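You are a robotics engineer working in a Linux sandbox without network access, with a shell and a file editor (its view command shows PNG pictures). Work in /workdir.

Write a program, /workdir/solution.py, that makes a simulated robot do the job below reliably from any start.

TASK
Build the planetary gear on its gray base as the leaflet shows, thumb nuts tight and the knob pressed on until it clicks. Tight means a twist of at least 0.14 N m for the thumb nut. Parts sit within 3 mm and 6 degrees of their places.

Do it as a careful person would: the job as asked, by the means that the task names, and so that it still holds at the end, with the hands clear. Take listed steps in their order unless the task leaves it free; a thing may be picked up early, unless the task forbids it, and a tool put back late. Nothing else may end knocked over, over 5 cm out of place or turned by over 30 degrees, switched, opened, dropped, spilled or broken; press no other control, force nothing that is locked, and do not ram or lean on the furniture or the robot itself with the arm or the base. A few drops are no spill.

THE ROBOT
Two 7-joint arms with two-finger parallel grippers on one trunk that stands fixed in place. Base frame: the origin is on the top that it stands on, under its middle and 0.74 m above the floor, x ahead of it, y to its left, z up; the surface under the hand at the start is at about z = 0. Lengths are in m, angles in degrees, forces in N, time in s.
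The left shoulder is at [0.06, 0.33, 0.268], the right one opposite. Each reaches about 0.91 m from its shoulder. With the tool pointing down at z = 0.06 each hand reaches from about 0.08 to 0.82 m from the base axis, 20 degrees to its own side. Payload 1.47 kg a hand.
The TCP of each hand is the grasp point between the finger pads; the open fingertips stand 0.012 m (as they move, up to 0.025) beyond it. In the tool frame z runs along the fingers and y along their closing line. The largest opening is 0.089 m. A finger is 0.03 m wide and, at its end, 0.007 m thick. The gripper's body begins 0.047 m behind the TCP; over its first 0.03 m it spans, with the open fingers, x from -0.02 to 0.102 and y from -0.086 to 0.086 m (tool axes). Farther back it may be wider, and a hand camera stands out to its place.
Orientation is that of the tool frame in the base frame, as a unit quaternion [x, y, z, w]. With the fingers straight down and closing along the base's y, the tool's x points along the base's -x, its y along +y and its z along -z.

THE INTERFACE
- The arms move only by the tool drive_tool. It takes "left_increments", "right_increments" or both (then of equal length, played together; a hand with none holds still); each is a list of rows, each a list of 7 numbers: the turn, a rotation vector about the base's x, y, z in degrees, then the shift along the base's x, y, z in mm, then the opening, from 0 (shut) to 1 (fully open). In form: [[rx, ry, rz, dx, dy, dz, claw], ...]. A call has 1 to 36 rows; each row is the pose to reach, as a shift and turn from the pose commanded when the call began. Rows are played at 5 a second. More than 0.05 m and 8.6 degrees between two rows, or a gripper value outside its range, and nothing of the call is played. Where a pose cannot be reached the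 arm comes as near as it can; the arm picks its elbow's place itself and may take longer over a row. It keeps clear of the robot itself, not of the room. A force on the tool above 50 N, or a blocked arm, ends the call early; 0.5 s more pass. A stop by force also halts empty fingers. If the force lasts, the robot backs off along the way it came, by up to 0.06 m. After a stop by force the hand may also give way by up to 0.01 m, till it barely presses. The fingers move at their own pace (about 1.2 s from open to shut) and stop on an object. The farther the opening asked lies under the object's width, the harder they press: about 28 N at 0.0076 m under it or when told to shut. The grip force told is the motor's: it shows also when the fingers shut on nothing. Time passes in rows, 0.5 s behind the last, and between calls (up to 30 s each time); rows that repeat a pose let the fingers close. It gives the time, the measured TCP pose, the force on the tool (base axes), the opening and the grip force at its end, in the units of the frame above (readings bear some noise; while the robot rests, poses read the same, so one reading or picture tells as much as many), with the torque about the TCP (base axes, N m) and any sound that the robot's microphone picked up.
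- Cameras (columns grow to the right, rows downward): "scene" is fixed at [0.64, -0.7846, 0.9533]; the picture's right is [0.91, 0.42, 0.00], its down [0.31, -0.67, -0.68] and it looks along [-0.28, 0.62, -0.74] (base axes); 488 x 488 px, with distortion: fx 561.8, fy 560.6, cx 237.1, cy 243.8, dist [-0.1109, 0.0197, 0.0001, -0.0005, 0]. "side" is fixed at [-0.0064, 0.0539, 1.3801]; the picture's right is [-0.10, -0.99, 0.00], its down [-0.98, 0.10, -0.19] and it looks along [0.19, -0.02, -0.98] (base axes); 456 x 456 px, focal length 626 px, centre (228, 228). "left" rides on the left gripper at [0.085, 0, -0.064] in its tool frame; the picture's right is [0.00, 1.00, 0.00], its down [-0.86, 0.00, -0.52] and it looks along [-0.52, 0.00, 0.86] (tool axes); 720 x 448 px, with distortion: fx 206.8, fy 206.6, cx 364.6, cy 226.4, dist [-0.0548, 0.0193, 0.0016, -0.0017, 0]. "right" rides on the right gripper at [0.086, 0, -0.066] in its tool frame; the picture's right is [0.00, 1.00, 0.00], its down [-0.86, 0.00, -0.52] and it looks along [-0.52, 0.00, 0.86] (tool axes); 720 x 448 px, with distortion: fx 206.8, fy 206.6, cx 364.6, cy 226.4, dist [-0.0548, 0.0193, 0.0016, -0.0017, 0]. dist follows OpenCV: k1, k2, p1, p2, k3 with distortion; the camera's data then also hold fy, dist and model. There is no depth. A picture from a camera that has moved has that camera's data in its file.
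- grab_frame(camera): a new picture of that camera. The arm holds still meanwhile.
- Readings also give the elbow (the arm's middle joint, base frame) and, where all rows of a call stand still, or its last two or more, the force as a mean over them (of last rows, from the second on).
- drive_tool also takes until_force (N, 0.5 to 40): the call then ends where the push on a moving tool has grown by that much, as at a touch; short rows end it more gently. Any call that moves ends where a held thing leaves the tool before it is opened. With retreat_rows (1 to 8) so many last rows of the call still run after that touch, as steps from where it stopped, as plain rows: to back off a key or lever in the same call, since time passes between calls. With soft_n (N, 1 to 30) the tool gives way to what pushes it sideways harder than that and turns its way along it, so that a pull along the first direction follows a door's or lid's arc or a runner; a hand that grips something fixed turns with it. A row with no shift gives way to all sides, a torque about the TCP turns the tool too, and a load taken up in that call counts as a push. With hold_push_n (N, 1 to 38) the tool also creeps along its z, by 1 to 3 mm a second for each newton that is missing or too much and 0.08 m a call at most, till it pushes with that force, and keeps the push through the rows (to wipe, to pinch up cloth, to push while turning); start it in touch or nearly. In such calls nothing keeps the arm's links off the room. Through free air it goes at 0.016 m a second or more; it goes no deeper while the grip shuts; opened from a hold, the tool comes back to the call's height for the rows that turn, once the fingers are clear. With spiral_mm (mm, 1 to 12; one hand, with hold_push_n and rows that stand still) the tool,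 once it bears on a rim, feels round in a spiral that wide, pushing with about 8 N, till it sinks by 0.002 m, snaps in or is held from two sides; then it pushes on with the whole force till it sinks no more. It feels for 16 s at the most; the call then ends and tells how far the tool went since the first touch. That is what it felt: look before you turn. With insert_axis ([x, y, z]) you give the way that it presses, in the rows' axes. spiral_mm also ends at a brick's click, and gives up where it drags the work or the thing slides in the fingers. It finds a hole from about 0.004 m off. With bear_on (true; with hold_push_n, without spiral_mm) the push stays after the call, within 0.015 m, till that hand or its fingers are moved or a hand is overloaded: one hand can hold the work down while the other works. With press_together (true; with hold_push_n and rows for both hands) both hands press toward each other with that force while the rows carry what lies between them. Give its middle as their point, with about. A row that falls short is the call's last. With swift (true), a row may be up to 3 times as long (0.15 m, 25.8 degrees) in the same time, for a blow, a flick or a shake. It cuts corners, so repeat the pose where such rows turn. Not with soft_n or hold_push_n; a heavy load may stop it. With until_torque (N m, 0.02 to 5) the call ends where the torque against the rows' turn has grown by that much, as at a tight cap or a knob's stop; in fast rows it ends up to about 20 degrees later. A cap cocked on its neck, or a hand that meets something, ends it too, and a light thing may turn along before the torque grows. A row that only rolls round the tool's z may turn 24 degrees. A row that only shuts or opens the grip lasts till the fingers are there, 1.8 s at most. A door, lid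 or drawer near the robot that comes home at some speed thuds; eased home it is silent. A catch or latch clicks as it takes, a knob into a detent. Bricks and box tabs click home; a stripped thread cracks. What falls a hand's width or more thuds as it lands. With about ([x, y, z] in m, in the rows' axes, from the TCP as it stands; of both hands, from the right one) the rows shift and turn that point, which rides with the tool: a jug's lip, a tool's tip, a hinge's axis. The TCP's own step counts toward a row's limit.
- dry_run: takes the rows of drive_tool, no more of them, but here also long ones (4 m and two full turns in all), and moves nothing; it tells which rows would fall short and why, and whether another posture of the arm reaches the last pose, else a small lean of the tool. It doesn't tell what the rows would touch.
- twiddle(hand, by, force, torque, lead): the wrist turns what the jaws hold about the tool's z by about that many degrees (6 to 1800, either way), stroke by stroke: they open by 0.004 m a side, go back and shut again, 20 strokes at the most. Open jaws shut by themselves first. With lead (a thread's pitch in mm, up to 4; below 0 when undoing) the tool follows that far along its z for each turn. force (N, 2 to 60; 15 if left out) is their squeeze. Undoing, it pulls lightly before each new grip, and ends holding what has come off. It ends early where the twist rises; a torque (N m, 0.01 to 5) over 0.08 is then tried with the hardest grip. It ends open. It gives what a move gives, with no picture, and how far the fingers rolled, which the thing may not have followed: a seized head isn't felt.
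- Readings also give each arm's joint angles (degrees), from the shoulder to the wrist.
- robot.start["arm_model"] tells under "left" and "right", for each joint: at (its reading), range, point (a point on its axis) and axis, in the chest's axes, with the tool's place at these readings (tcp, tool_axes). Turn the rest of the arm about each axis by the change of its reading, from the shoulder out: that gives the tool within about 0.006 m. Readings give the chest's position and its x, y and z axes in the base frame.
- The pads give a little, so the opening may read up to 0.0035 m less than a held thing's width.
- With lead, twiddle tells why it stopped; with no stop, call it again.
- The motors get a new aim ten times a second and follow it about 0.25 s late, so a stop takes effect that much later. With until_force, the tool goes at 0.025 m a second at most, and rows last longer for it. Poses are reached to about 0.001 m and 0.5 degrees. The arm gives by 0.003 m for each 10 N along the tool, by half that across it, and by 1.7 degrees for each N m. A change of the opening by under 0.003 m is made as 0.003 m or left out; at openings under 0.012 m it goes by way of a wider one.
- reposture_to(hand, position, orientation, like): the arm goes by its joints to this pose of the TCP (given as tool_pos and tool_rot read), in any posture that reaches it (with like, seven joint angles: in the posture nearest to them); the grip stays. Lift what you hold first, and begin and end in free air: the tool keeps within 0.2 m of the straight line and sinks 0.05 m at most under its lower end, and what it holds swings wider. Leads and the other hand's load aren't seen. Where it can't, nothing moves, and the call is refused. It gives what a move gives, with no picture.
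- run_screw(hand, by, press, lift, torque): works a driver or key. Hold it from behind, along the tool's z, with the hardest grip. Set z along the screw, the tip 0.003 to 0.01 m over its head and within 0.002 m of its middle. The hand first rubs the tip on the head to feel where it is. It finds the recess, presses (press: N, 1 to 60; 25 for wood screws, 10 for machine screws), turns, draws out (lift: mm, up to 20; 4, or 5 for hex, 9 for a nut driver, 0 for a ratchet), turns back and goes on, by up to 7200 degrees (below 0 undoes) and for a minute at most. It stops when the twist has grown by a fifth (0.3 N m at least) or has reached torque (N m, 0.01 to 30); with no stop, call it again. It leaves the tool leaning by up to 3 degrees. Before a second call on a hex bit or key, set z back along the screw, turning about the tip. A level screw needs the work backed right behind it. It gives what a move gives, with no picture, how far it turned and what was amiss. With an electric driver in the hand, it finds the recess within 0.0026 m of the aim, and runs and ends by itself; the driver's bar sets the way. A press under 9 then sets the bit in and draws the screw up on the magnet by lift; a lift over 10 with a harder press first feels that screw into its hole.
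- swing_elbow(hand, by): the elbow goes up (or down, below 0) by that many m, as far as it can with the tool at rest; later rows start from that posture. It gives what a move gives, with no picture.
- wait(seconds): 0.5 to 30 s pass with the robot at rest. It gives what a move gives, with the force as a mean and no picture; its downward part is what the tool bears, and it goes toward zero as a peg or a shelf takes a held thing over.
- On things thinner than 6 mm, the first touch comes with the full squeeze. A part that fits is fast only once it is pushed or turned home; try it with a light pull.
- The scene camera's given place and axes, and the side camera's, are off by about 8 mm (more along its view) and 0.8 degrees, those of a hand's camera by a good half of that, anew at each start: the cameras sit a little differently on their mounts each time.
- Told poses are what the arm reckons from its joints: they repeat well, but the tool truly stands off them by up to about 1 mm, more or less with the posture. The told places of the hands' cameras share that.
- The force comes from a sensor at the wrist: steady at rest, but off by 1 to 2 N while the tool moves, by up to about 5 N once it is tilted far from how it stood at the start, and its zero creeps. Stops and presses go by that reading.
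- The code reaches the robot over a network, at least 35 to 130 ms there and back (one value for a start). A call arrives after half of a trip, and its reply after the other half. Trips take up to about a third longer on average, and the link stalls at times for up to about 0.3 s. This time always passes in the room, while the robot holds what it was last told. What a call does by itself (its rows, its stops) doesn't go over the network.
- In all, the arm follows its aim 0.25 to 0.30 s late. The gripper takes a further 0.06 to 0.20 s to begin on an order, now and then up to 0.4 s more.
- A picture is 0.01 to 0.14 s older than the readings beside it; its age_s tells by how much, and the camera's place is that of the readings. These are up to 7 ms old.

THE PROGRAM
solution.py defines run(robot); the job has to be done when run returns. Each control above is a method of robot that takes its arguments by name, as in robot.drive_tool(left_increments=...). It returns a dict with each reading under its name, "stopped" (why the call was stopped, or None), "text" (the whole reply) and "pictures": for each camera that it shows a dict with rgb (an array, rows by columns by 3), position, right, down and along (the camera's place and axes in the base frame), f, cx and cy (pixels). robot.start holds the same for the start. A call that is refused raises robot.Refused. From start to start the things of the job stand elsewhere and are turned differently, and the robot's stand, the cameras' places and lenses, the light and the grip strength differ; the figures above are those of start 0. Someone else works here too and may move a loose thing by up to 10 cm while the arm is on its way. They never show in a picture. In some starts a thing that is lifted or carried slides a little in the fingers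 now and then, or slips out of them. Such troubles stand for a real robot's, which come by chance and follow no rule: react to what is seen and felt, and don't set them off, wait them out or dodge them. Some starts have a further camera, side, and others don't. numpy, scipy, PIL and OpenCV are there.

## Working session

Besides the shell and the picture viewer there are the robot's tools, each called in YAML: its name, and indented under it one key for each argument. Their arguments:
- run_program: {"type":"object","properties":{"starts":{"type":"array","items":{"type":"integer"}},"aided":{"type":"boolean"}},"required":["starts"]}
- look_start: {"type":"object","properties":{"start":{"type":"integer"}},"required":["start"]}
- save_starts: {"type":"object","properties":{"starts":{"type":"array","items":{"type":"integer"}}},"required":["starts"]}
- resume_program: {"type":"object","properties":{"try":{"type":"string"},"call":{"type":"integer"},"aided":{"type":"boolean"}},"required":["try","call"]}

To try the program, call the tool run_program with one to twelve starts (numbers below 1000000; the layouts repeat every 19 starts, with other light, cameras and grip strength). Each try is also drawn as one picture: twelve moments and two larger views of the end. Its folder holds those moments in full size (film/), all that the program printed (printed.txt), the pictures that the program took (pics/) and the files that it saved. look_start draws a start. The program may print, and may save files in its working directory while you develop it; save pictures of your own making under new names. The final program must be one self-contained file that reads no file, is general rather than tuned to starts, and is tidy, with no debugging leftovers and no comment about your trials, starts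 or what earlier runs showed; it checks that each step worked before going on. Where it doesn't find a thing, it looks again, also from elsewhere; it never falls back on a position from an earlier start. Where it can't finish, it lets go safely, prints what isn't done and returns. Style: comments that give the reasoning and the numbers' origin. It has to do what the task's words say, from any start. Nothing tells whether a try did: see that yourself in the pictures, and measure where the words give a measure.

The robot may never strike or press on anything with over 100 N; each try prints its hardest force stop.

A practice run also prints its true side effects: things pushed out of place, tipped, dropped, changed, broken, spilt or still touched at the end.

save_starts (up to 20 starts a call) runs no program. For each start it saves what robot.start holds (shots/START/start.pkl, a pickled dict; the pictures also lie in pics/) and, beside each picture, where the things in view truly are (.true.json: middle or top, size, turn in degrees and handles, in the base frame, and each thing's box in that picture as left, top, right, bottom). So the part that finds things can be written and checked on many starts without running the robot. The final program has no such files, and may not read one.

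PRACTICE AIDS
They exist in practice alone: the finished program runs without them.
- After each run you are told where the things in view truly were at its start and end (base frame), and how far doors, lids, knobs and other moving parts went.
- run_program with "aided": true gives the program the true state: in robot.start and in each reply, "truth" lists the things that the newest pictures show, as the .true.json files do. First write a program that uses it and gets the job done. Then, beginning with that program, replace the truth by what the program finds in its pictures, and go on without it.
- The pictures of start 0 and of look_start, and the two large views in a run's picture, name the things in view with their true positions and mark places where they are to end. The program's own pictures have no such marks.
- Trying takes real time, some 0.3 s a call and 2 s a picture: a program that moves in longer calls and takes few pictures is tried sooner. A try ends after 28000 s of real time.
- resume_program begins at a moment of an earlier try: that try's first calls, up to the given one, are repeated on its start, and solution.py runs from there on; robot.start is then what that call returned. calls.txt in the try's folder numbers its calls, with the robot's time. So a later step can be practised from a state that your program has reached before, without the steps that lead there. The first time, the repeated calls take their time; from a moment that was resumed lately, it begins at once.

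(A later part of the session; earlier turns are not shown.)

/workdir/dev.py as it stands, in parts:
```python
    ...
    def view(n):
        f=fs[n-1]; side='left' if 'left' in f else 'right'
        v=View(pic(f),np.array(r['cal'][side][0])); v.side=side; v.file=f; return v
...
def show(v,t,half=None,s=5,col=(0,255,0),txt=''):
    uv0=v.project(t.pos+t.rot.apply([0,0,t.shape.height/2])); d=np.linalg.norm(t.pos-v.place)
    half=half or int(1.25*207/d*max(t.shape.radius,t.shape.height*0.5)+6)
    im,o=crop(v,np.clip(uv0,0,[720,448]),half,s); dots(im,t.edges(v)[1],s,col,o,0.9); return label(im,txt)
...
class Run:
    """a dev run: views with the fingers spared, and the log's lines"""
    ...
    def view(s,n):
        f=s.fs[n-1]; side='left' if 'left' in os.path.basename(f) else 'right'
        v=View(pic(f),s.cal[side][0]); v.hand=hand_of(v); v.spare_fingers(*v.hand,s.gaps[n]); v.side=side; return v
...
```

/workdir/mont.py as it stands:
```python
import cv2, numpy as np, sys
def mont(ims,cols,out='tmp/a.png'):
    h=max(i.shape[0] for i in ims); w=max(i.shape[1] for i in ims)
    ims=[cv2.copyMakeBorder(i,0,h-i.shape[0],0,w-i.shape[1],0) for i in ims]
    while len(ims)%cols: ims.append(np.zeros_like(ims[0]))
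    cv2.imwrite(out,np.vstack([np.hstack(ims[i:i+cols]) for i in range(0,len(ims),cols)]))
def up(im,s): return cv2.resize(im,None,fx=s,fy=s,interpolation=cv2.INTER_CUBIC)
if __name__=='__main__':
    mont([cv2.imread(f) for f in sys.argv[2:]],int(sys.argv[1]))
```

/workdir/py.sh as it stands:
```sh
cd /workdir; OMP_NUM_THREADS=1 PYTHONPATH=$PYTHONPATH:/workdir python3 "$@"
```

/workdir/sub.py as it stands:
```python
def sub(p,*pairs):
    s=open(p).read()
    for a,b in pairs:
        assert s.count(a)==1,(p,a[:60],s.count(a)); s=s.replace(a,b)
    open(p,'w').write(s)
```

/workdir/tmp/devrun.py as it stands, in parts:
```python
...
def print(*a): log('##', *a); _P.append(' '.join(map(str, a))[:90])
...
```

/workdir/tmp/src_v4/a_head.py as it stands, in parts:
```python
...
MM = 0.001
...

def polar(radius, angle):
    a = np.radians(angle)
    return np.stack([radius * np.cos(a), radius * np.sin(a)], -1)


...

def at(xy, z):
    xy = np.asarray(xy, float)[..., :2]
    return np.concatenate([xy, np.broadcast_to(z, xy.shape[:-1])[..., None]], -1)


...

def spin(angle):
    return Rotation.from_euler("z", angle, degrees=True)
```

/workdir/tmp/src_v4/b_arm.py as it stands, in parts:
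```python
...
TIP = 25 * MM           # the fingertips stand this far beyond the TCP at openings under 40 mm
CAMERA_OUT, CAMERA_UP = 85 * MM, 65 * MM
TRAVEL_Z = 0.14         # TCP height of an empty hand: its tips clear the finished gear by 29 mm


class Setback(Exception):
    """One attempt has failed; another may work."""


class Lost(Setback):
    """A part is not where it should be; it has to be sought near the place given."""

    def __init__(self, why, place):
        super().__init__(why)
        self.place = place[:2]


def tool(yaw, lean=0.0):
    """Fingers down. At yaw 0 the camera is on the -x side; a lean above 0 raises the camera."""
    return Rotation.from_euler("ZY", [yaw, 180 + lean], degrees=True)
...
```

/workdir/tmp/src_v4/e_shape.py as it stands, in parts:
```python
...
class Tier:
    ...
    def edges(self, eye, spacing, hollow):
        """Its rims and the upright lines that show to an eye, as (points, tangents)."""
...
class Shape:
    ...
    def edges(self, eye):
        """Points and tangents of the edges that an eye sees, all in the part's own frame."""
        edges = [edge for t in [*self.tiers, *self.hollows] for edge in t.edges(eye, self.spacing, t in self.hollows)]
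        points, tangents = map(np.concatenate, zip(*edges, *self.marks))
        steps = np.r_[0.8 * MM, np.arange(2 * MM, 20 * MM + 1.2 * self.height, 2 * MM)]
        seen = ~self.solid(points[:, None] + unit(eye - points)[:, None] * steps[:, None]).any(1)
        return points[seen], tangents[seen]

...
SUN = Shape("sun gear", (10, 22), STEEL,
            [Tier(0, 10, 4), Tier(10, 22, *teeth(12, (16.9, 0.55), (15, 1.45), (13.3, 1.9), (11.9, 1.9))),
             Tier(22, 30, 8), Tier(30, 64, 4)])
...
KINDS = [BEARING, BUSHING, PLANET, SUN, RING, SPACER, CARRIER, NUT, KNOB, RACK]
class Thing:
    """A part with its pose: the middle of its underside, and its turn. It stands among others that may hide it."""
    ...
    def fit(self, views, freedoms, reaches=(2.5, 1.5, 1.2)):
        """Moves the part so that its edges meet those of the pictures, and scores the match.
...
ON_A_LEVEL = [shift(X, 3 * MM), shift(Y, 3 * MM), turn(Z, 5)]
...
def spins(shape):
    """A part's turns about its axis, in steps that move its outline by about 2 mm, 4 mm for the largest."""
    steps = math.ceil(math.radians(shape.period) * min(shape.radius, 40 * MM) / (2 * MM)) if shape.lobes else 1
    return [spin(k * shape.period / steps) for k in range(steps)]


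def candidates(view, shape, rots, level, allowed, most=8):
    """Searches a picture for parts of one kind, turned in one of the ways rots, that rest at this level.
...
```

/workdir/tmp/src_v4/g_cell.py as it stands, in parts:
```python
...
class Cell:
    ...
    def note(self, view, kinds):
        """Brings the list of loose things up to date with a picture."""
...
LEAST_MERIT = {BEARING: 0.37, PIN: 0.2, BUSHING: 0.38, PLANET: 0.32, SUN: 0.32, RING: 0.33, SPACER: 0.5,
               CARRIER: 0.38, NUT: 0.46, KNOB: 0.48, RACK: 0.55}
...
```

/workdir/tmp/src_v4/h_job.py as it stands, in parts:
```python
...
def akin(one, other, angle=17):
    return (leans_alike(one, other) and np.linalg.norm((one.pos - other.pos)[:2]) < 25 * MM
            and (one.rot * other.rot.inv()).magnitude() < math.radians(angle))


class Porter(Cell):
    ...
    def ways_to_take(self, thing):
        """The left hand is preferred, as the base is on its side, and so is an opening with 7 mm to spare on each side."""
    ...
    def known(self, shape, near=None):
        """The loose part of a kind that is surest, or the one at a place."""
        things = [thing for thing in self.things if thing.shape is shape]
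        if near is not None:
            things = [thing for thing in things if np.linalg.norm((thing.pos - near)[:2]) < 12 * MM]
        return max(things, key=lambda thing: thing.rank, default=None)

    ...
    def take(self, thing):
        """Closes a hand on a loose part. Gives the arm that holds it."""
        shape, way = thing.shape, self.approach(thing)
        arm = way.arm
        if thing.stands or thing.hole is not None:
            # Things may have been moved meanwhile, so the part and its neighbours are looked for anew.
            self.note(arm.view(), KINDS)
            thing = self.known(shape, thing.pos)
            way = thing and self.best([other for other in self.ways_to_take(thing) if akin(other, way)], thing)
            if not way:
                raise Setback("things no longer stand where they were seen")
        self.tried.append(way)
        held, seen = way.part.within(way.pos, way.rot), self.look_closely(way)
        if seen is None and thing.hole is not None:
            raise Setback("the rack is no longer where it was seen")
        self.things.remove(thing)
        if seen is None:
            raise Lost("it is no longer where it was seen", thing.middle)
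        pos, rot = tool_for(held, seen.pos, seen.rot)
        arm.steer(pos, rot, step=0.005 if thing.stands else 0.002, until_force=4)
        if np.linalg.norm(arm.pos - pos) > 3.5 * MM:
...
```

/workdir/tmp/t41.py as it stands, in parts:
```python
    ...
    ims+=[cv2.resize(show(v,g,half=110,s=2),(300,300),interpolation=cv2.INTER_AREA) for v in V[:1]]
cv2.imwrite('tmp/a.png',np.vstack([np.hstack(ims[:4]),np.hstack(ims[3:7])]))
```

```bash
cd /workdir && awk '/#F sun/{f=1} f' runs/038_start88/log.txt | head -5 | cut -c1-140; grep -n 'pic#\(76\|90\|104\)' -B3 runs/038_start88/log.txt | cut -c1-140;  awk '/#F sun gear sun\[300 -80/{f=1} f' runs/038_start88/log.txt | head -20 | cut -c1-140; cat dev.py | head -70
```

```text
#F sun gear sun[301 -123]46
 266 driv l 451 [297.1 151.3 139.9] y145.4 F[0.2 -0.9 0.0] T[0.12 0.03 -0.01] g26.5   
 267 repo l 454 [301.3 -122.0 140.4] y111.2 F[0.4 0.1 0.3] T[0.00 0.07 0.00] g26.5   
   dry every row is in reach
 268 pic#76 left
326- 266 driv l 451 [297.1 151.3 139.9] y145.4 F[0.2 -0.9 0.0] T[0.12 0.03 -0.01] g26.5   
327- 267 repo l 454 [301.3 -122.0 140.4] y111.2 F[0.4 0.1 0.3] T[0.00 0.07 0.00] g26.5   
328-   dry every row is in reach
329: 268 pic#76 left
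--
359-#F sun gear sun[300 -122]54
360- 297 repo l 516 [300.6 -122.7 139.6] y110.7 F[0.4 -0.6 -0.3] T[0.08 0.07 0.01] g26.5   
361-   dry every row is in reach
362: 298 pic#90 left
--
392-#F sun gear sun[300 -122]50
393- 327 repo l 577 [300.6 -122.2 140.0] y111.1 F[0.9 -0.4 -0.2] T[0.07 0.14 0.00] g26.5   
394-   dry every row is in reach
395: 328 pic#104 left
#F sun gear sun[300 -80]38
 344 repo l 629 [294.4 -135.6 140.2] y-96.1 F[1.8 -0.1 -0.9] T[0.09 0.19 0.19] g0.0   
   dry every row is in reach
 345 driv l 633 [294.1 -135.4 78.9] y-96.3 F[1.4 -0.3 -0.9] T[0.11 0.14 0.15] g47.3 {'until_force': 5}  
 346 pic#110 left
 347 driv l 639 [294.1 -136.4 30.1] y-96.3 F[1.4 -0.2 -0.6] T[0.07 0.14 0.14] g47.3 {'until_force': 4}  
 348 driv l 640 [294.2 -136.7 29.6] y-96.3 F[2.0 -0.4 -0.6] T[0.09 0.17 0.18] g8.0   
 349 driv l 642 [294.5 -136.7 49.6] y-96.3 F[1.8 0.0 -1.7] T[0.05 0.18 0.19] g8.0 {'until_force': 9}  
 350 driv l 644 [294.0 -136.3 159.9] y-96.1 F[1.4 -0.3 -1.7] T[0.07 0.15 0.14] g8.0   
 351 repo l 648 [213.3 -88.3 160.0] y120.0 F[1.3 0.1 -1.3] T[0.00 0.19 0.07] g8.0   
 352 driv l 650 [212.7 -87.9 87.9] y120.1 F[1.0 -0.3 -0.8] T[0.03 0.13 0.04] g8.0   
 353 driv l 654 [213.4 -88.3 59.8] y120.0 F[1.1 -0.3 -0.9] T[0.04 0.15 0.05] g8.0 {'until_force': 2} STOP the force on the tool changed by a
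 354 driv l 655 [213.3 -88.4 60.8] y120.0 F[1.0 -0.3 -0.4] T[0.05 0.13 0.03] g14.7   
 355 driv l 656 [213.2 -87.8 105.2] y120.0 F[1.3 0.1 -1.1] T[0.03 0.21 0.07] g14.7   
 356 driv l 657 [213.3 -88.6 140.7] y120.0 F[1.2 -0.3 -0.6] T[0.06 0.18 0.05] g14.7   
 357 repo l 661 [210.1 -83.1 140.0] y-24.8 F[0.6 -0.2 -0.1] T[0.03 0.08 0.00] g14.7   
 358 pic#111 left
 359 repo l 663 [210.3 -83.0 139.7] y65.3 F[0.6 -0.5 -0.4] T[0.07 0.08 -0.01] g14.7   
 360 pic#112 left
 361 repo l 666 [210.2 -83.0 140.2] y155.3 F[0.3 -0.5 -0.3] T[0.08 0.03 0.00] g14.7   
"""offline helpers: load the program's modules and saved pictures"""
import glob, json, re, sys, time, pickle, os
import numpy as np, cv2
from mont import mont, up
def build(extra=''):
    return ''.join(open(f).read() for f in sorted(glob.glob('/workdir/src/*.py')))+extra
exec(compile(build(),'built','exec'),globals())
def pic(png):
    c=json.load(open(png[:-4]+'.json')); c['rgb']=cv2.imread(png)[:,:,::-1].copy(); return c
def bgr(v): return np.ascontiguousarray(v.rgb[:,:,::-1]).astype(np.uint8)
def dots(im,uv,s=1,col=(0,255,0),o=(0,0),r=1):
    for p in np.asarray(uv).reshape(-1,2):
        if np.isfinite(p).all() and abs(p).max()<1e4: cv2.circle(im,(int(round(((p[0]-o[0]+.5)*s-.5)*8)),int(round(((p[1]-o[1]+.5)*s-.5)*8))),int(r*8),col,-1,cv2.LINE_AA,3)
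    return im
def crop(v,uv0,half,s):
    o=np.round(uv0).astype(int)-half
    im=cv2.copyMakeBorder(bgr(v),300,300,300,300,0)[o[1]+300:o[1]+300+2*half,o[0]+300:o[0]+300+2*half]
    return up(im,s),o
def label(im,t,y=12,col=(0,255,255)): cv2.putText(im,t,(2,y),0,0.42,col,1,cv2.LINE_AA); return im
def run_pics(D):
    """the program's pictures, in the order taken"""
    fs=[f for f in glob.glob(D+'/pics/*.png') if not os.path.basename(f).startswith('000_')]
    return sorted(fs,key=lambda f:int(os.path.basename(f).split('_')[0]))
def rec(D):
    r=json.load(open(D+'/rec.json')); fs=run_pics(D)
    def view(n):
        f=fs[n-1]; side='left' if 'left' in f else 'right'
        v=View(pic(f),np.array(r['cal'][side][0])); v.side=side; v.file=f; return v
    r['view']=view; return r
def hand_of(v,side=None):
    """tool pose from the told camera place (offline only)"""
    place,axes=v.told
    y=axes[0]; a=axes[2]; d=axes[1]
    s,c=0.515,0.857
    z=c*a-s*d; x=np.cross(y,z); R=Rotation.from_matrix(np.array([x,y,z]).T)
    return place-R.apply([0.0865,0,-0.066]),R
def show(v,t,half=None,s=5,col=(0,255,0),txt=''):
    uv0=v.project(t.pos+t.rot.apply([0,0,t.shape.height/2])); d=np.linalg.norm(t.pos-v.place)
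    half=half or int(1.25*207/d*max(t.shape.radius,t.shape.height*0.5)+6)
    im,o=crop(v,np.clip(uv0,0,[720,448]),half,s); dots(im,t.edges(v)[1],s,col,o,0.9); return label(im,txt)
KIND={'ball bearing':BEARING,'planet pin':PIN,'flanged bushing':BUSHING,'planet gear':PLANET,'tall spacer':SPACER,'sun gear':SUN,'ring gear':RING,'carrier plate':CARRIER}
def cview(r,n):
    v=r['view'](n); v.spare_fingers(*hand_of(v),0.089); return v
def bestfit(v,sh,p,free=None):
    yaws=np.arange(0,sh.period,4 if sh.period<60 else 6)[:: 1 if sh.period<360 else 999] if sh.period>10 else np.arange(0,8.5,1.5)
    return max((Thing(sh,p,spin(y)).fit([v],free or ON_A_LEVEL,(3,2,1.5,1.2)) for y in yaws),key=lambda t:t.merit)
RUNS=sorted(glob.glob('/workdir/runs/02[23]_*'))
def slope_of(v,p): return np.hypot(*(p[:2]-v.place[:2]))/v.place[2]
class Run:
    """a dev run: views with the fingers spared, and the log's lines"""
    def __init__(s,D):
        s.D=D; s.fs=run_pics(D); s.L=open(D+'/log.txt').read().split('\n'); s.cal=pickle.load(open(D+'/cal.pkl','rb'))
        s.gaps={}; g={'l':0.089,'r':0.089}
        for l in s.L:
            m=re.match(r'\s*\d+ \w+ ([lr]) .* g([\d.]+)',l)
            if m: g[m[1]]=float(m[2])/1000
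            m=re.match(r'\s*\d+ pic#(\d+) (\w)',l)
            if m: s.gaps[int(m[1])]=g[m[2]]
    def view(s,n):
        f=s.fs[n-1]; side='left' if 'left' in os.path.basename(f) else 'right'
        v=View(pic(f),s.cal[side][0]); v.hand=hand_of(v); v.spare_fingers(*v.hand,s.gaps[n]); v.side=side; return v
SH={s.name:s for s in KINDS+[PIN]}
def load_search(f):
    """(cell, arm, shape, xy, views, true things) of a saved search"""
    d=pickle.load(open(f,'rb')); r=Run(os.path.dirname(f))
    class R: start=pickle.load(open('/workdir/shots/0/start.pkl','rb'))
    c=Builder(R)
    for arm in c.arms: m,p,y=r.cal[arm.side]; arm.mount=m; arm.base=Thing(BASE,p,spin(y))
    arm=c.left if d['side']=='left' else c.right; arm.base=Thing(BASE,d['base'][0],spin(d['base'][1])); c.base=c.left.base.pos[:2]
    c.things=[Thing(SH[n],p,Rotation.from_quat(q)) for n,p,q in d['things']]; c.seated=[Thing(SH[n],p,Rotation.from_quat(q)) for n,p,q in d['seated']]
```

```bash
cd /workdir && cat > tmp/t43.py <<'EOF'
import os,sys; os.chdir('/workdir'); sys.path.insert(0,'.')
from dev import *
r=Run('runs/038_start88')
ims=[]
for n in (76,90,104):
    v=r.view(n)
    best=max((Thing(SUN,(0.3005,-0.1225,0),rot).fit([v],ON_A_LEVEL,(5,3,1.5,1.2)) for rot in spins(SUN)),key=lambda t:t.merit)
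    print(n,best.pos,best.merit,best.edges(v)[3])
    for sh in KINDS:
        for t in candidates(v,sh,spins(sh),0.0,lambda p:np.linalg.norm(p[:,:2]-[0.3,-0.122],axis=1)<0.04):
            m=t.merit; t.fit([v],ON_A_LEVEL,(3,2,1.5,1.2)); print('   ',sh.name,np.round(t.pos*1000),'%.2f -> %.2f'%(m,t.merit), LEAST_MERIT[sh], '%.2f'%t.edges(v)[3])
    ims.append(show(v,best,60,4))
cv2.imwrite('tmp/a.png',np.hstack(ims))
EOF
sh py.sh tmp/t43.py
```

```text
76 [ 0.30149843 -0.12198774  0.        ] 0.19572718045868312 1.0
    spacer [ 309. -121.    0.] 0.34 -> 0.26 0.5 1.00
    spacer [ 291. -127.    0.] 0.28 -> 0.17 0.5 1.00
    spacer [ 295. -120.    0.] 0.27 -> 0.21 0.5 1.00
    spacer [ 293. -110.    0.] 0.27 -> 0.23 0.5 1.00
90 [ 0.30092894 -0.12189362  0.        ] 0.1711608110313572 1.0
    spacer [ 311. -128.    0.] 0.39 -> 0.34 0.5 1.00
    spacer [ 310. -118.    0.] 0.34 -> 0.26 0.5 1.00
    spacer [ 291. -128.    0.] 0.29 -> 0.19 0.5 1.00
104 [ 0.30031482 -0.12342605  0.        ] 0.19790191314553146 1.0
    spacer [ 310. -122.    0.] 0.33 -> 0.25 0.5 1.00
    spacer [ 312. -129.    0.] 0.28 -> 0.24 0.5 1.00
    spacer [ 304. -108.    0.] 0.25 -> 0.25 0.5 1.00
```

View /workdir/tmp/a.png

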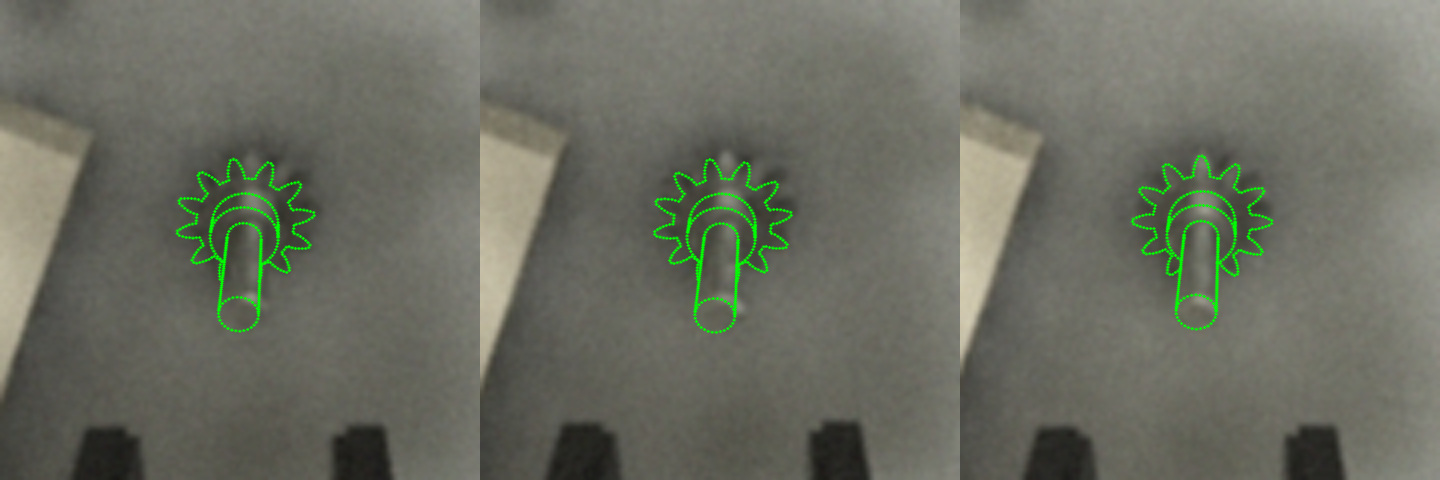

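```bash
cd /workdir && cat > tmp/e2.py <<'EOF'
from sub import sub
sub('src/h_job.py',
('''        arm = way.arm
        if thing.stands or thing.hole is not None:
            # Things may have been moved meanwhile, so the part and its neighbours are looked for anew.
            self.note(arm.view(), KINDS)
            thing = self.known(shape, thing.pos)
            way = thing and self.best([other for other in self.ways_to_take(thing) if akin(other, way)], thing)
            if not way:
                raise Setback("things no longer stand where they were seen")
        self.tried.append(way)
''',
'''        arm = way.arm
        self.tried.append(way)
        if thing.stands or thing.hole is not None:
            # Things may have been moved meanwhile, so the part and its neighbours are looked for anew.
            self.note(arm.view(), KINDS)
            thing = self.known(shape, thing.pos)
            way = thing and self.best([other for other in self.ways_to_take(thing) if akin(other, way)], thing)
            if not way:
                raise Setback("things no longer stand where they were seen")
'''))
EOF
sh py.sh tmp/e2.py; grep -n "tried" src/*.py
```

```text
src/h_job.py:94:        self.tried = []     # the ways used in the present step; after a setback others are favoured
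src/h_job.py:108:            merit = min(AMPLE, room, 4 * room) - price - 5 * MM * sum(akin(way, other) for other in self.tried)
src/h_job.py:135:            self.tried.append(way)
src/h_job.py:163:        self.tried.append(way)
src/h_job.py:226:        self.tried.append(way)
src/i_build.py:57:        # and the flat bearing tips in the fingers from about 7 N on. These are lifted and tried a little aside.
src/i_build.py:258:        trouble, self.home, self.tried = None, False, []
```

```bash
cd /workdir && grep -h '^#C thum' runs/03[4-8]*/log.txt | sed -E 's/.*TRUE \[[^ ]* [^ ]* ([^]]*)\].*tilt ([0-9]+)/\1 t\2/' | sort | uniq -c; grep -h '^#C knob' runs/03[4-8]*/log.txt | sed -E 's/.*TRUE \[[^ ]* [^ ]* ([^]]*)\].*tilt ([0-9]+)/\1 t\2/' | cut -c1-80 | sort | uniq -c; grep -h 'twid' runs/038_start9*/log.txt | cut -c1-260 | head -12
```

```text
      1 #C thum pic 106 [-0.0 0.0 0.1] m0.59 [-0.0 0.0 0.1] m0.59 ok yaw 0 
      1 #C thum pic 108 [0.0 -0.0 -0.5] m0.68 [0.0 -0.0 -0.4] m0.68 ok yaw -0 
      1 #C thum pic 114 [0.1 -0.1 -0.0] m0.57 [0.1 -0.1 0.0] m0.57 ok yaw 0 
      1 #C thum pic 116 [-0.0 0.3 0.3] m0.62 [-0.0 0.3 0.4] m0.62 ok yaw -0 
      1 #C thum pic 117 [-0.0 -0.1 -1.0] m0.60 [-0.0 -0.1 -1.0] m0.60 ok yaw -0 
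      1 #C thum pic 122 [-0.0 -0.1 -0.2] m0.61 [-0.0 -0.1 -0.2] m0.61 ok yaw 0 
      1 #C thum pic 123 [-0.1 -0.1 -0.0] m0.59 [-0.1 -0.1 -0.0] m0.59 ok yaw -0 
      1 #C thum pic 124 [-0.0 -0.1 0.1] m0.56 [-0.0 -0.1 0.1] m0.56 ok yaw 0 
      1 #C thum pic 126 [0.0 0.0 -0.2] m0.62 [0.0 0.0 -0.1] m0.62 ok yaw 0 
      1 #C thum pic 127 [-0.0 -0.1 -0.0] m0.63 [-0.0 -0.1 -0.0] m0.63 ok yaw -0 
      1 #C thum pic 130 [-0.0 0.1 -0.6] m0.63 [-0.0 0.1 -0.6] m0.63 ok yaw -0 
      1 #C thum pic 131 [-0.0 -0.1 -0.2] m0.70 [-0.0 -0.1 -0.2] m0.70 ok yaw -0 
      1 #C thum pic 131 [-0.1 -0.0 -0.6] m0.61 [-0.1 -0.0 -0.6] m0.61 ok yaw 0 
      1 #C thum pic 135 [-0.0 0.1 0.8] m0.60 [-0.1 0.1 0.9] m0.60 ok yaw 0 
      1 #C thum pic 135 [-0.3 -0.0 -0.1] m0.50 [-0.3 -0.0 -0.1] m0.50 ok yaw 0 
      1 #C thum pic 136 [-0.1 -0.0 0.5] m0.55 [-0.1 -0.0 0.5] m0.55 ok yaw 0 
      1 #C thum pic 138 [0.1 0.2 -0.1] m0.58 [0.1 0.2 -0.1] m0.58 ok yaw -0 
      1 #C thum pic 139 [-0.0 -0.2 -0.0] m0.58 [-0.0 -0.2 0.0] m0.59 ok yaw -0 
      1 #C thum pic 139 [-0.0 0.1 0.4] m0.29 [-0.0 0.1 0.4] m0.29 ok yaw 0 
      1 #C thum pic 140 [0.1 -0.1 0.5] m0.62 [0.1 -0.0 0.6] m0.62 ok yaw -0 
      1 #C thum pic 142 [-0.0 -0.0 -0.3] m0.64 [-0.0 -0.0 -0.3] m0.64 ok yaw 0 
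      1 #C thum pic 143 [-0.0 0.1 0.8] m0.66 [-0.1 0.1 0.8] m0.66 ok yaw -0 
      1 #C thum pic 143 [-0.1 -0.2 0.0] m0.45 [-0.1 -0.2 0.1] m0.45 ok yaw 0 
      1 #C thum pic 144 [-0.0 -0.0 0.1] m0.65 [-0.0 -0.0 0.2] m0.65 ok yaw -0 
      1 #C thum pic 146 [-0.1 -0.3 0.5] m0.54 [-0.1 -0.3 0.6] m0.54 ok yaw 0 
      1 #C thum pic 147 [-0.0 0.3 0.1] m0.56 [-0.0 0.3 0.1] m0.56 ok yaw 0 
      1 #C thum pic 147 [-0.2 -0.0 -0.8] m0.55 [-0.2 -0.0 -0.8] m0.55 ok yaw 0 
      1 #C thum pic 150 [-0.0 0.0 -0.4] m0.69 [-0.0 0.0 -0.4] m0.69 ok yaw -0 
      1 #C thum pic 150 [-0.1 0.2 0.5] m0.57 [-0.1 0.2 0.5] m0.57 ok yaw -0 
      1 #C thum pic 152 [0.0 -0.1 -0.0] m0.51 [0.0 -0.1 0.0] m0.51 ok yaw -0 
      1 #C thum pic 152 [0.0 0.0 0.6] m0.66 [0.0 0.0 0.6] m0.66 ok yaw -0 
      1 #C thum pic 155 [-0.0 -0.0 -0.0] m0.66 [-0.0 -0.0 0.0] m0.66 ok yaw 0 
      1 #C thum pic 156 [-0.0 0.0 0.3] m0.52 [-0.0 -0.0 0.3] m0.52 ok yaw 0 
      1 #C thum pic 158 [-0.1 0.2 0.1] m0.45 [-0.1 0.2 0.1] m0.45 ok yaw -0 
      1 #C thum pic 158 [0.1 -0.1 0.0] m0.64 [0.1 -0.1 0.1] m0.64 ok yaw -0 
      1 #C thum pic 161 [0.0 0.0 -0.4] m0.68 [0.0 0.0 -0.4] m0.68 ok yaw -0 
      1 #C thum pic 162 [-0.1 0.0 -0.2] m0.57 [-0.1 0.0 -0.2] m0.57 ok yaw -0 
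      1 #C thum pic 163 [-0.1 0.0 -0.6] m0.54 [-0.1 0.0 -0.6] m0.54 ok yaw 0 
      1 #C thum pic 164 [-0.0 0.1 -0.1] m0.58 [-0.0 0.1 0.0] m0.58 ok yaw -0 
      1 #C thum pic 166 [-0.0 0.0 0.9] m0.64 [-0.0 0.0 0.9] m0.64 ok yaw 0 
      1 #C thum pic 169 [0.0 -0.0 -0.8] m0.62 [0.0 -0.0 -0.8] m0.62 ok yaw 0 
      1 #C thum pic 170 [-0.2 0.1 -0.0] m0.53 [-0.2 0.1 0.0] m0.54 ok yaw -0 
      1 #C thum pic 172 [-0.0 -0.0 0.1] m0.47 [-0.0 -0.1 0.2] m0.47 ok yaw -0 
      1 #C thum pic 173 [-0.0 -0.1 0.6] m0.61 [-0.0 -0.1 0.6] m0.61 ok yaw 0 
      1 #C thum pic 177 [-0.0 -0.1 0.1] m0.64 [-0.0 -0.1 0.1] m0.64 ok yaw 0 
      1 #C thum pic 177 [0.0 -0.2 0.2] m0.58 [0.0 -0.2 0.2] m0.58 ok yaw -0 
      1 #C thum pic 179 [0.1 0.1 0.5] m0.54 [0.1 0.1 0.6] m0.54 ok yaw 0 
      1 #C thum pic 180 [-0.0 0.0 -0.8] m0.62 [-0.0 0.0 -0.8] m0.62 ok yaw 0 
      1 #C thum pic 180 [-0.1 0.1 -1.3] m0.59 [-0.1 0.1 -1.3] m0.59 ok yaw 0 
      1 #C thum pic 181 [-0.1 -0.0 -0.2] m0.67 [-0.1 -0.0 -0.2] m0.67 ok yaw -0 
      1 #C thum pic 183 [-0.1 -0.0 -0.7] m0.53 [-0.1 -0.0 -0.7] m0.53 ok yaw -0 
      1 #C thum pic 187 [-0.1 -0.1 0.6] m0.58 [-0.1 -0.1 0.7] m0.58 ok yaw 0 
      1 #C thum pic 188 [-0.0 -0.1 -0.1] m0.47 [-0.0 -0.2 0.2] m0.48 ok yaw -0 
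      1 #C thum pic 188 [0.0 -0.1 0.0] m0.49 [0.0 -0.1 0.0] m0.49 ok yaw -0 
      1 #C thum pic 195 [0.1 -0.0 -0.2] m0.63 [0.1 -0.0 -0.2] m0.63 ok yaw -0 
      1 #C thum pic 196 [-0.0 -0.0 -0.3] m0.48 [0.0 -0.0 -0.1] m0.48 ok yaw -0 
      1 #C thum pic 204 [-0.0 -0.2 0.6] m0.37 [-0.0 -0.2 0.8] m0.37 ok yaw -0 
      1 #C thum pic 209 [-0.0 0.2 0.3] m0.61 [-0.0 0.2 0.4] m0.61 ok yaw 0 
      1 #C thum pic 213 [-0.1 -0.0 -0.3] m0.55 [-0.1 -0.0 -0.3] m0.55 ok yaw 0 
      1 #C thum pic 217 [0.0 0.2 -0.1] m0.62 [0.0 0.2 -0.1] m0.62 ok yaw -0 
      1 #C thum pic 221 [-0.0 -0.0 -0.8] m0.61 [-0.0 -0.0 -0.8] m0.61 ok yaw -0 
      1 #C thum pic 221 [-0.1 -0.1 -0.3] m0.60 [-0.1 -0.1 -0.3] m0.60 ok yaw 0 
      1 #C thum pic 233 [-0.0 -0.0 0.8] m0.66 [-0.0 -0.0 0.9] m0.66 ok yaw 0 
      1 #C thum pic 237 [0.0 0.0 -0.5] m0.49 [0.0 0.0 -0.5] m0.49 ok yaw 0 
      1 #C thum pic 241 [0.0 -0.2 0.7] m0.62 [0.0 -0.2 0.7] m0.62 ok yaw 0 
      1 #C thum pic 276 [-0.0 0.1 0.0] m0.65 [-0.0 0.1 0.1] m0.65 ok yaw -0 
      1 #C knob pic 130 [-0.0 -0.1 -2.1] m0.49 [-0.0 -0.1 -2.1] m0.49 ok yaw 1 
      1 #C knob pic 132 [-0.0 -0.0 -1.4] m0.39 [-0.0 -0.0 -1.4] m0.39 ok yaw 2 
      1 #C knob pic 148 [-0.0 -0.0 -2.0] m0.56 [-0.0 -0.0 -2.0] m0.56 ok yaw 1 
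      1 #C knob pic 152 [-0.0 -0.0 0.0] m0.31 [-0.0 -0.0 0.0] m0.31 ok yaw 1 
      1 #C knob pic 154 [-0.0 -0.0 -0.7] m0.38 [-0.0 -0.0 -0.7] m0.38 ok yaw -1 
      1 #C knob pic 156 [-0.0 -0.1 -0.5] m0.37 [-0.0 -0.1 -0.5] m0.37 ok yaw -1 
      1 #C knob pic 160 [-0.0 -0.1 -1.6] m0.46 [-0.0 -0.1 -1.6] m0.46 ok yaw -1 
      1 #C knob pic 166 [0.0 -0.0 -2.1] m0.64 [0.0 -0.0 -2.1] m0.64 ok yaw 3 
      1 #C knob pic 172 [-0.0 -0.1 -1.3] m0.57 [-0.0 -0.1 -1.3] m0.57 ok yaw 0 
      1 #C knob pic 174 [-0.0 -0.1 -1.7] m0.56 [-0.0 -0.1 -1.7] m0.56 ok yaw -0 
      1 #C knob pic 185 [-0.1 -0.1 -1.6] m0.46 [-0.1 -0.1 -1.6] m0.46 ok yaw 1 
      1 #C knob pic 185 [0.1 0.0 -1.5] m0.60 [0.1 0.0 -1.5] m0.60 ok yaw 0 
      1 #C knob pic 188 [0.0 -0.1 -0.8] m0.54 [0.0 -0.1 -0.8] m0.54 ok yaw -1 
      1 #C knob pic 196 [-0.0 -0.1 -0.8] m0.37 [-0.0 -0.1 -0.8] m0.37 ok yaw -2 
      1 #C knob pic 203 [-0.0 -0.0 -1.8] m0.48 [-0.0 -0.0 -1.8] m0.48 ok yaw -0 
      1 #C knob pic 210 [-0.1 -0.0 -0.3] m0.57 [-0.1 -0.0 -0.3] m0.57 ok yaw -0 
      1 #C knob pic 212 [-0.1 -0.1 -0.9] m0.41 [-0.1 -0.1 -0.9] m0.41 ok yaw -1 
      1 #C knob pic 229 [-0.0 -0.1 -1.9] m0.47 [-0.0 -0.1 -1.9] m0.47 ok yaw -1 
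      1 #C knob pic 251 [-0.0 -0.0 -1.6] m0.53 [-0.0 -0.0 -1.6] m0.53 ok yaw -2 
      1 #C knob pic 256 [-0.0 -0.0 -2.2] m0.53 [-0.0 -0.0 -2.2] m0.53 ok yaw -0 
      1 #C knob pic 288 [-0.0 -0.1 -1.6] m0.58 [-0.0 -0.1 -1.6] m0.58 ok yaw -1 
      1 #C knob pic 354 [0.1 -0.1 -0.1] m0.59 [0.1 -0.1 -0.1] m0.59 ok yaw -1 
 822 twid l 1489 [334.1 212.9 90.6] y-44.5 F[0.6 -0.5 -0.1] T[0.07 0.07 0.01] g31.6 {'by': 1800.0, 'lead': 1, 'torque': 0.22, 'force': 15}  [('fingers rolled', 1140.0), ('strokes', 7)]
 824 twid l 1550 [333.7 213.4 89.1] y-44.9 F[0.9 -0.2 0.0] T[0.03 0.11 0.02] g31.6 {'by': 1139.97553185923, 'lead': 1, 'torque': 0.22, 'force': 15}  [('fingers rolled', 900.0), ('strokes', 6)]
 826 twid l 1575 [333.6 212.2 89.2] y60.7 F[0.5 -0.3 -0.1] T[0.05 0.07 0.02] g31.6 {'by': 360.0, 'lead': 1, 'torque': 0.22, 'force': 15} STOP the twist at the wrist rose to the torque asked fo [('fingers rolled', 131.0), ('strokes', 3)]
 862 twid l 1698 [277.0 179.6 92.5] y-58.6 F[1.0 -0.2 0.3] T[0.03 0.14 0.03] g31.6 {'by': 1800.0, 'lead': 1, 'torque': 0.22, 'force': 15}  [('fingers rolled', 1130.0), ('strokes', 7)]
 864 twid l 1762 [277.1 179.7 88.3] y-59.1 F[0.5 0.0 0.0] T[0.01 0.05 0.03] g31.6 {'by': 1127.1758250063344, 'lead': 1, 'torque': 0.22, 'force': 15}  [('fingers rolled', 900.0), ('strokes', 6)]
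 866 twid l 1788 [276.9 179.8 89.6] y25.5 F[0.6 -0.1 0.2] T[0.02 0.07 0.02] g31.6 {'by': 360.0, 'lead': 1, 'torque': 0.22, 'force': 15} STOP the twist at the wrist rose to the torque asked fo [('fingers rolled', 138.0), ('strokes', 3)]
 892 twid l 1888 [333.3 146.9 92.0] y-50.3 F[0.6 -0.3 -0.1] T[0.05 0.07 0.02] g31.6 {'by': 1800.0, 'lead': 1, 'torque': 0.22, 'force': 15}  [('fingers rolled', 1100.0), ('strokes', 7)]
 894 twid l 1950 [333.9 146.5 90.8] y-50.9 F[0.9 0.1 -0.2] T[-0.02 0.11 0.02] g31.6 {'by': 1240.464615989541, 'lead': 1, 'torque': 0.22, 'force': 15}  [('fingers rolled', 900.0), ('strokes', 6)]
 896 twid l 1975 [334.1 146.7 88.4] y12.7 F[0.6 -0.1 -0.2] T[0.01 0.08 0.02] g31.6 {'by': 360.0, 'lead': 1, 'torque': 0.22, 'force': 15} STOP the twist at the wrist rose to the torque asked fo [('fingers rolled', 132.0), ('strokes', 3)]
 645 twid l 1406 [334.7 212.6 92.9] y-40.5 F[-0.7 0.0 0.8] T[0.00 -0.10 -0.02] g31.7 {'by': 1800.0, 'lead': 1, 'torque': 0.22, 'force': 15}  [('fingers rolled', 1090.0), ('strokes', 7)]
 647 twid l 1468 [333.3 213.6 88.8] y-41.1 F[-1.0 0.0 1.4] T[0.00 -0.17 -0.02] g31.7 {'by': 1357.9999999999975, 'lead': 1, 'torque': 0.22, 'force': 15}  [('fingers rolled', 900.0), ('strokes', 6)]
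 649 twid l 1495 [334.4 212.8 89.2] y4.1 F[-0.4 0.1 1.1] T[-0.04 -0.06 -0.01] g31.7 {'by': 457.99999999999756, 'lead': 1, 'torque': 0.22, 'force': 15} STOP the twist at the wrist rose to the torque asked fo [('fingers rolled', 143.0), ('strokes', 3)]
```

```bash
cd /workdir && awk 'length>120{print FILENAME":"FNR": "length}' src/*.py | tr '\n' ' ' | sed 's/src\///g'; python3 -m pyflakes --version 2>/dev/null; python3 -m pycodestyle --version 2>/dev/null; python3 -m black --version 2>/dev/null
```

```text
b_arm.py:165: 128 c_view.py:60: 124 d_base.py:100: 122 e_shape.py:46: 130 e_shape.py:47: 131 e_shape.py:86: 128 e_shape.py:300: 123 e_shape.py:349: 122 e_shape.py:365: 128 e_shape.py:367: 122 e_shape.py:399: 123 g_cell.py:37: 127 g_cell.py:39: 122 g_cell.py:150: 125 g_cell.py:175: 123 g_cell.py:235: 123 g_cell.py:253: 121 h_job.py:56: 122 h_job.py:65: 133 h_job.py:115: 123 h_job.py:118: 122 h_job.py:119: 127 h_job.py:221: 123 h_job.py:244: 121 h_job.py:249: 125 i_build.py:33: 123 i_build.py:44: 133 i_build.py:64: 123 i_build.py:140: 135 i_build.py:167: 125 i_build.py:178: 129 i_build.py:188: 124 i_build.py:191: 125 
```

```bash
cd /workdir && cat > tmp/e3.py <<'EOF'
from sub import sub
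sub('src/a_head.py',
('''def polar(radius, angle):
''','''class Setback(Exception):
    """One attempt has failed; another may work."""


class Lost(Setback):
    """A part is not where it should be; it has to be sought near the place given."""

    def __init__(self, why, place):
        super().__init__(why)
        self.place = place[:2]


def polar(radius, angle):
'''),
('''def at(xy, z):
''','''def at(xy, z):
    """Points with these x and y, at the height z."""
'''),
('''def spin(angle):
''','''def spin(angle):
    """A turn about the upright."""
'''),
('''CAMERA_OUT, CAMERA_UP = 85 * MM, 65 * MM
''','''CAMERA_OUT = 85 * MM    # from the tool's axis
'''),
('''by 29 mm


class Setback(Exception):
    """One attempt has failed; another may work."""


class Lost(Setback):
    """A part is not where it should be; it has to be sought near the place given."""

    def __init__(self, why, place):
        super().__init__(why)
        self.place = place[:2]
''','''by 29 mm
''')) if False else None
EOF
tail -22 src/a_head.py; head -12 src/b_arm.py; grep -n CAMERA_UP src/*.py
```

```text
def bearing_of(v):
    return math.degrees(math.atan2(v[1], v[0]))


def wrap(angle, period=360.0):
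    return (angle + period / 2) % period - period / 2


def at(xy, z):
    xy = np.asarray(xy, float)[..., :2]
    return np.concatenate([xy, np.broadcast_to(z, xy.shape[:-1])[..., None]], -1)


def unit(v):
    return v / np.maximum(np.linalg.norm(v, axis=-1, keepdims=True), 1e-12)


def spin(angle):
    return Rotation.from_euler("z", angle, degrees=True)


# ---------------------------------------------------------------------------------------------
# The arms
# ---------------------------------------------------------------------------------------------

FULL_GAP = 89 * MM
TIP = 25 * MM           # the fingertips stand this far beyond the TCP at openings under 40 mm
CAMERA_OUT, CAMERA_UP = 85 * MM, 65 * MM
TRAVEL_Z = 0.14         # TCP height of an empty hand: its tips clear the finished gear by 29 mm


class Setback(Exception):
src/b_arm.py:8:CAMERA_OUT, CAMERA_UP = 85 * MM, 65 * MM
```

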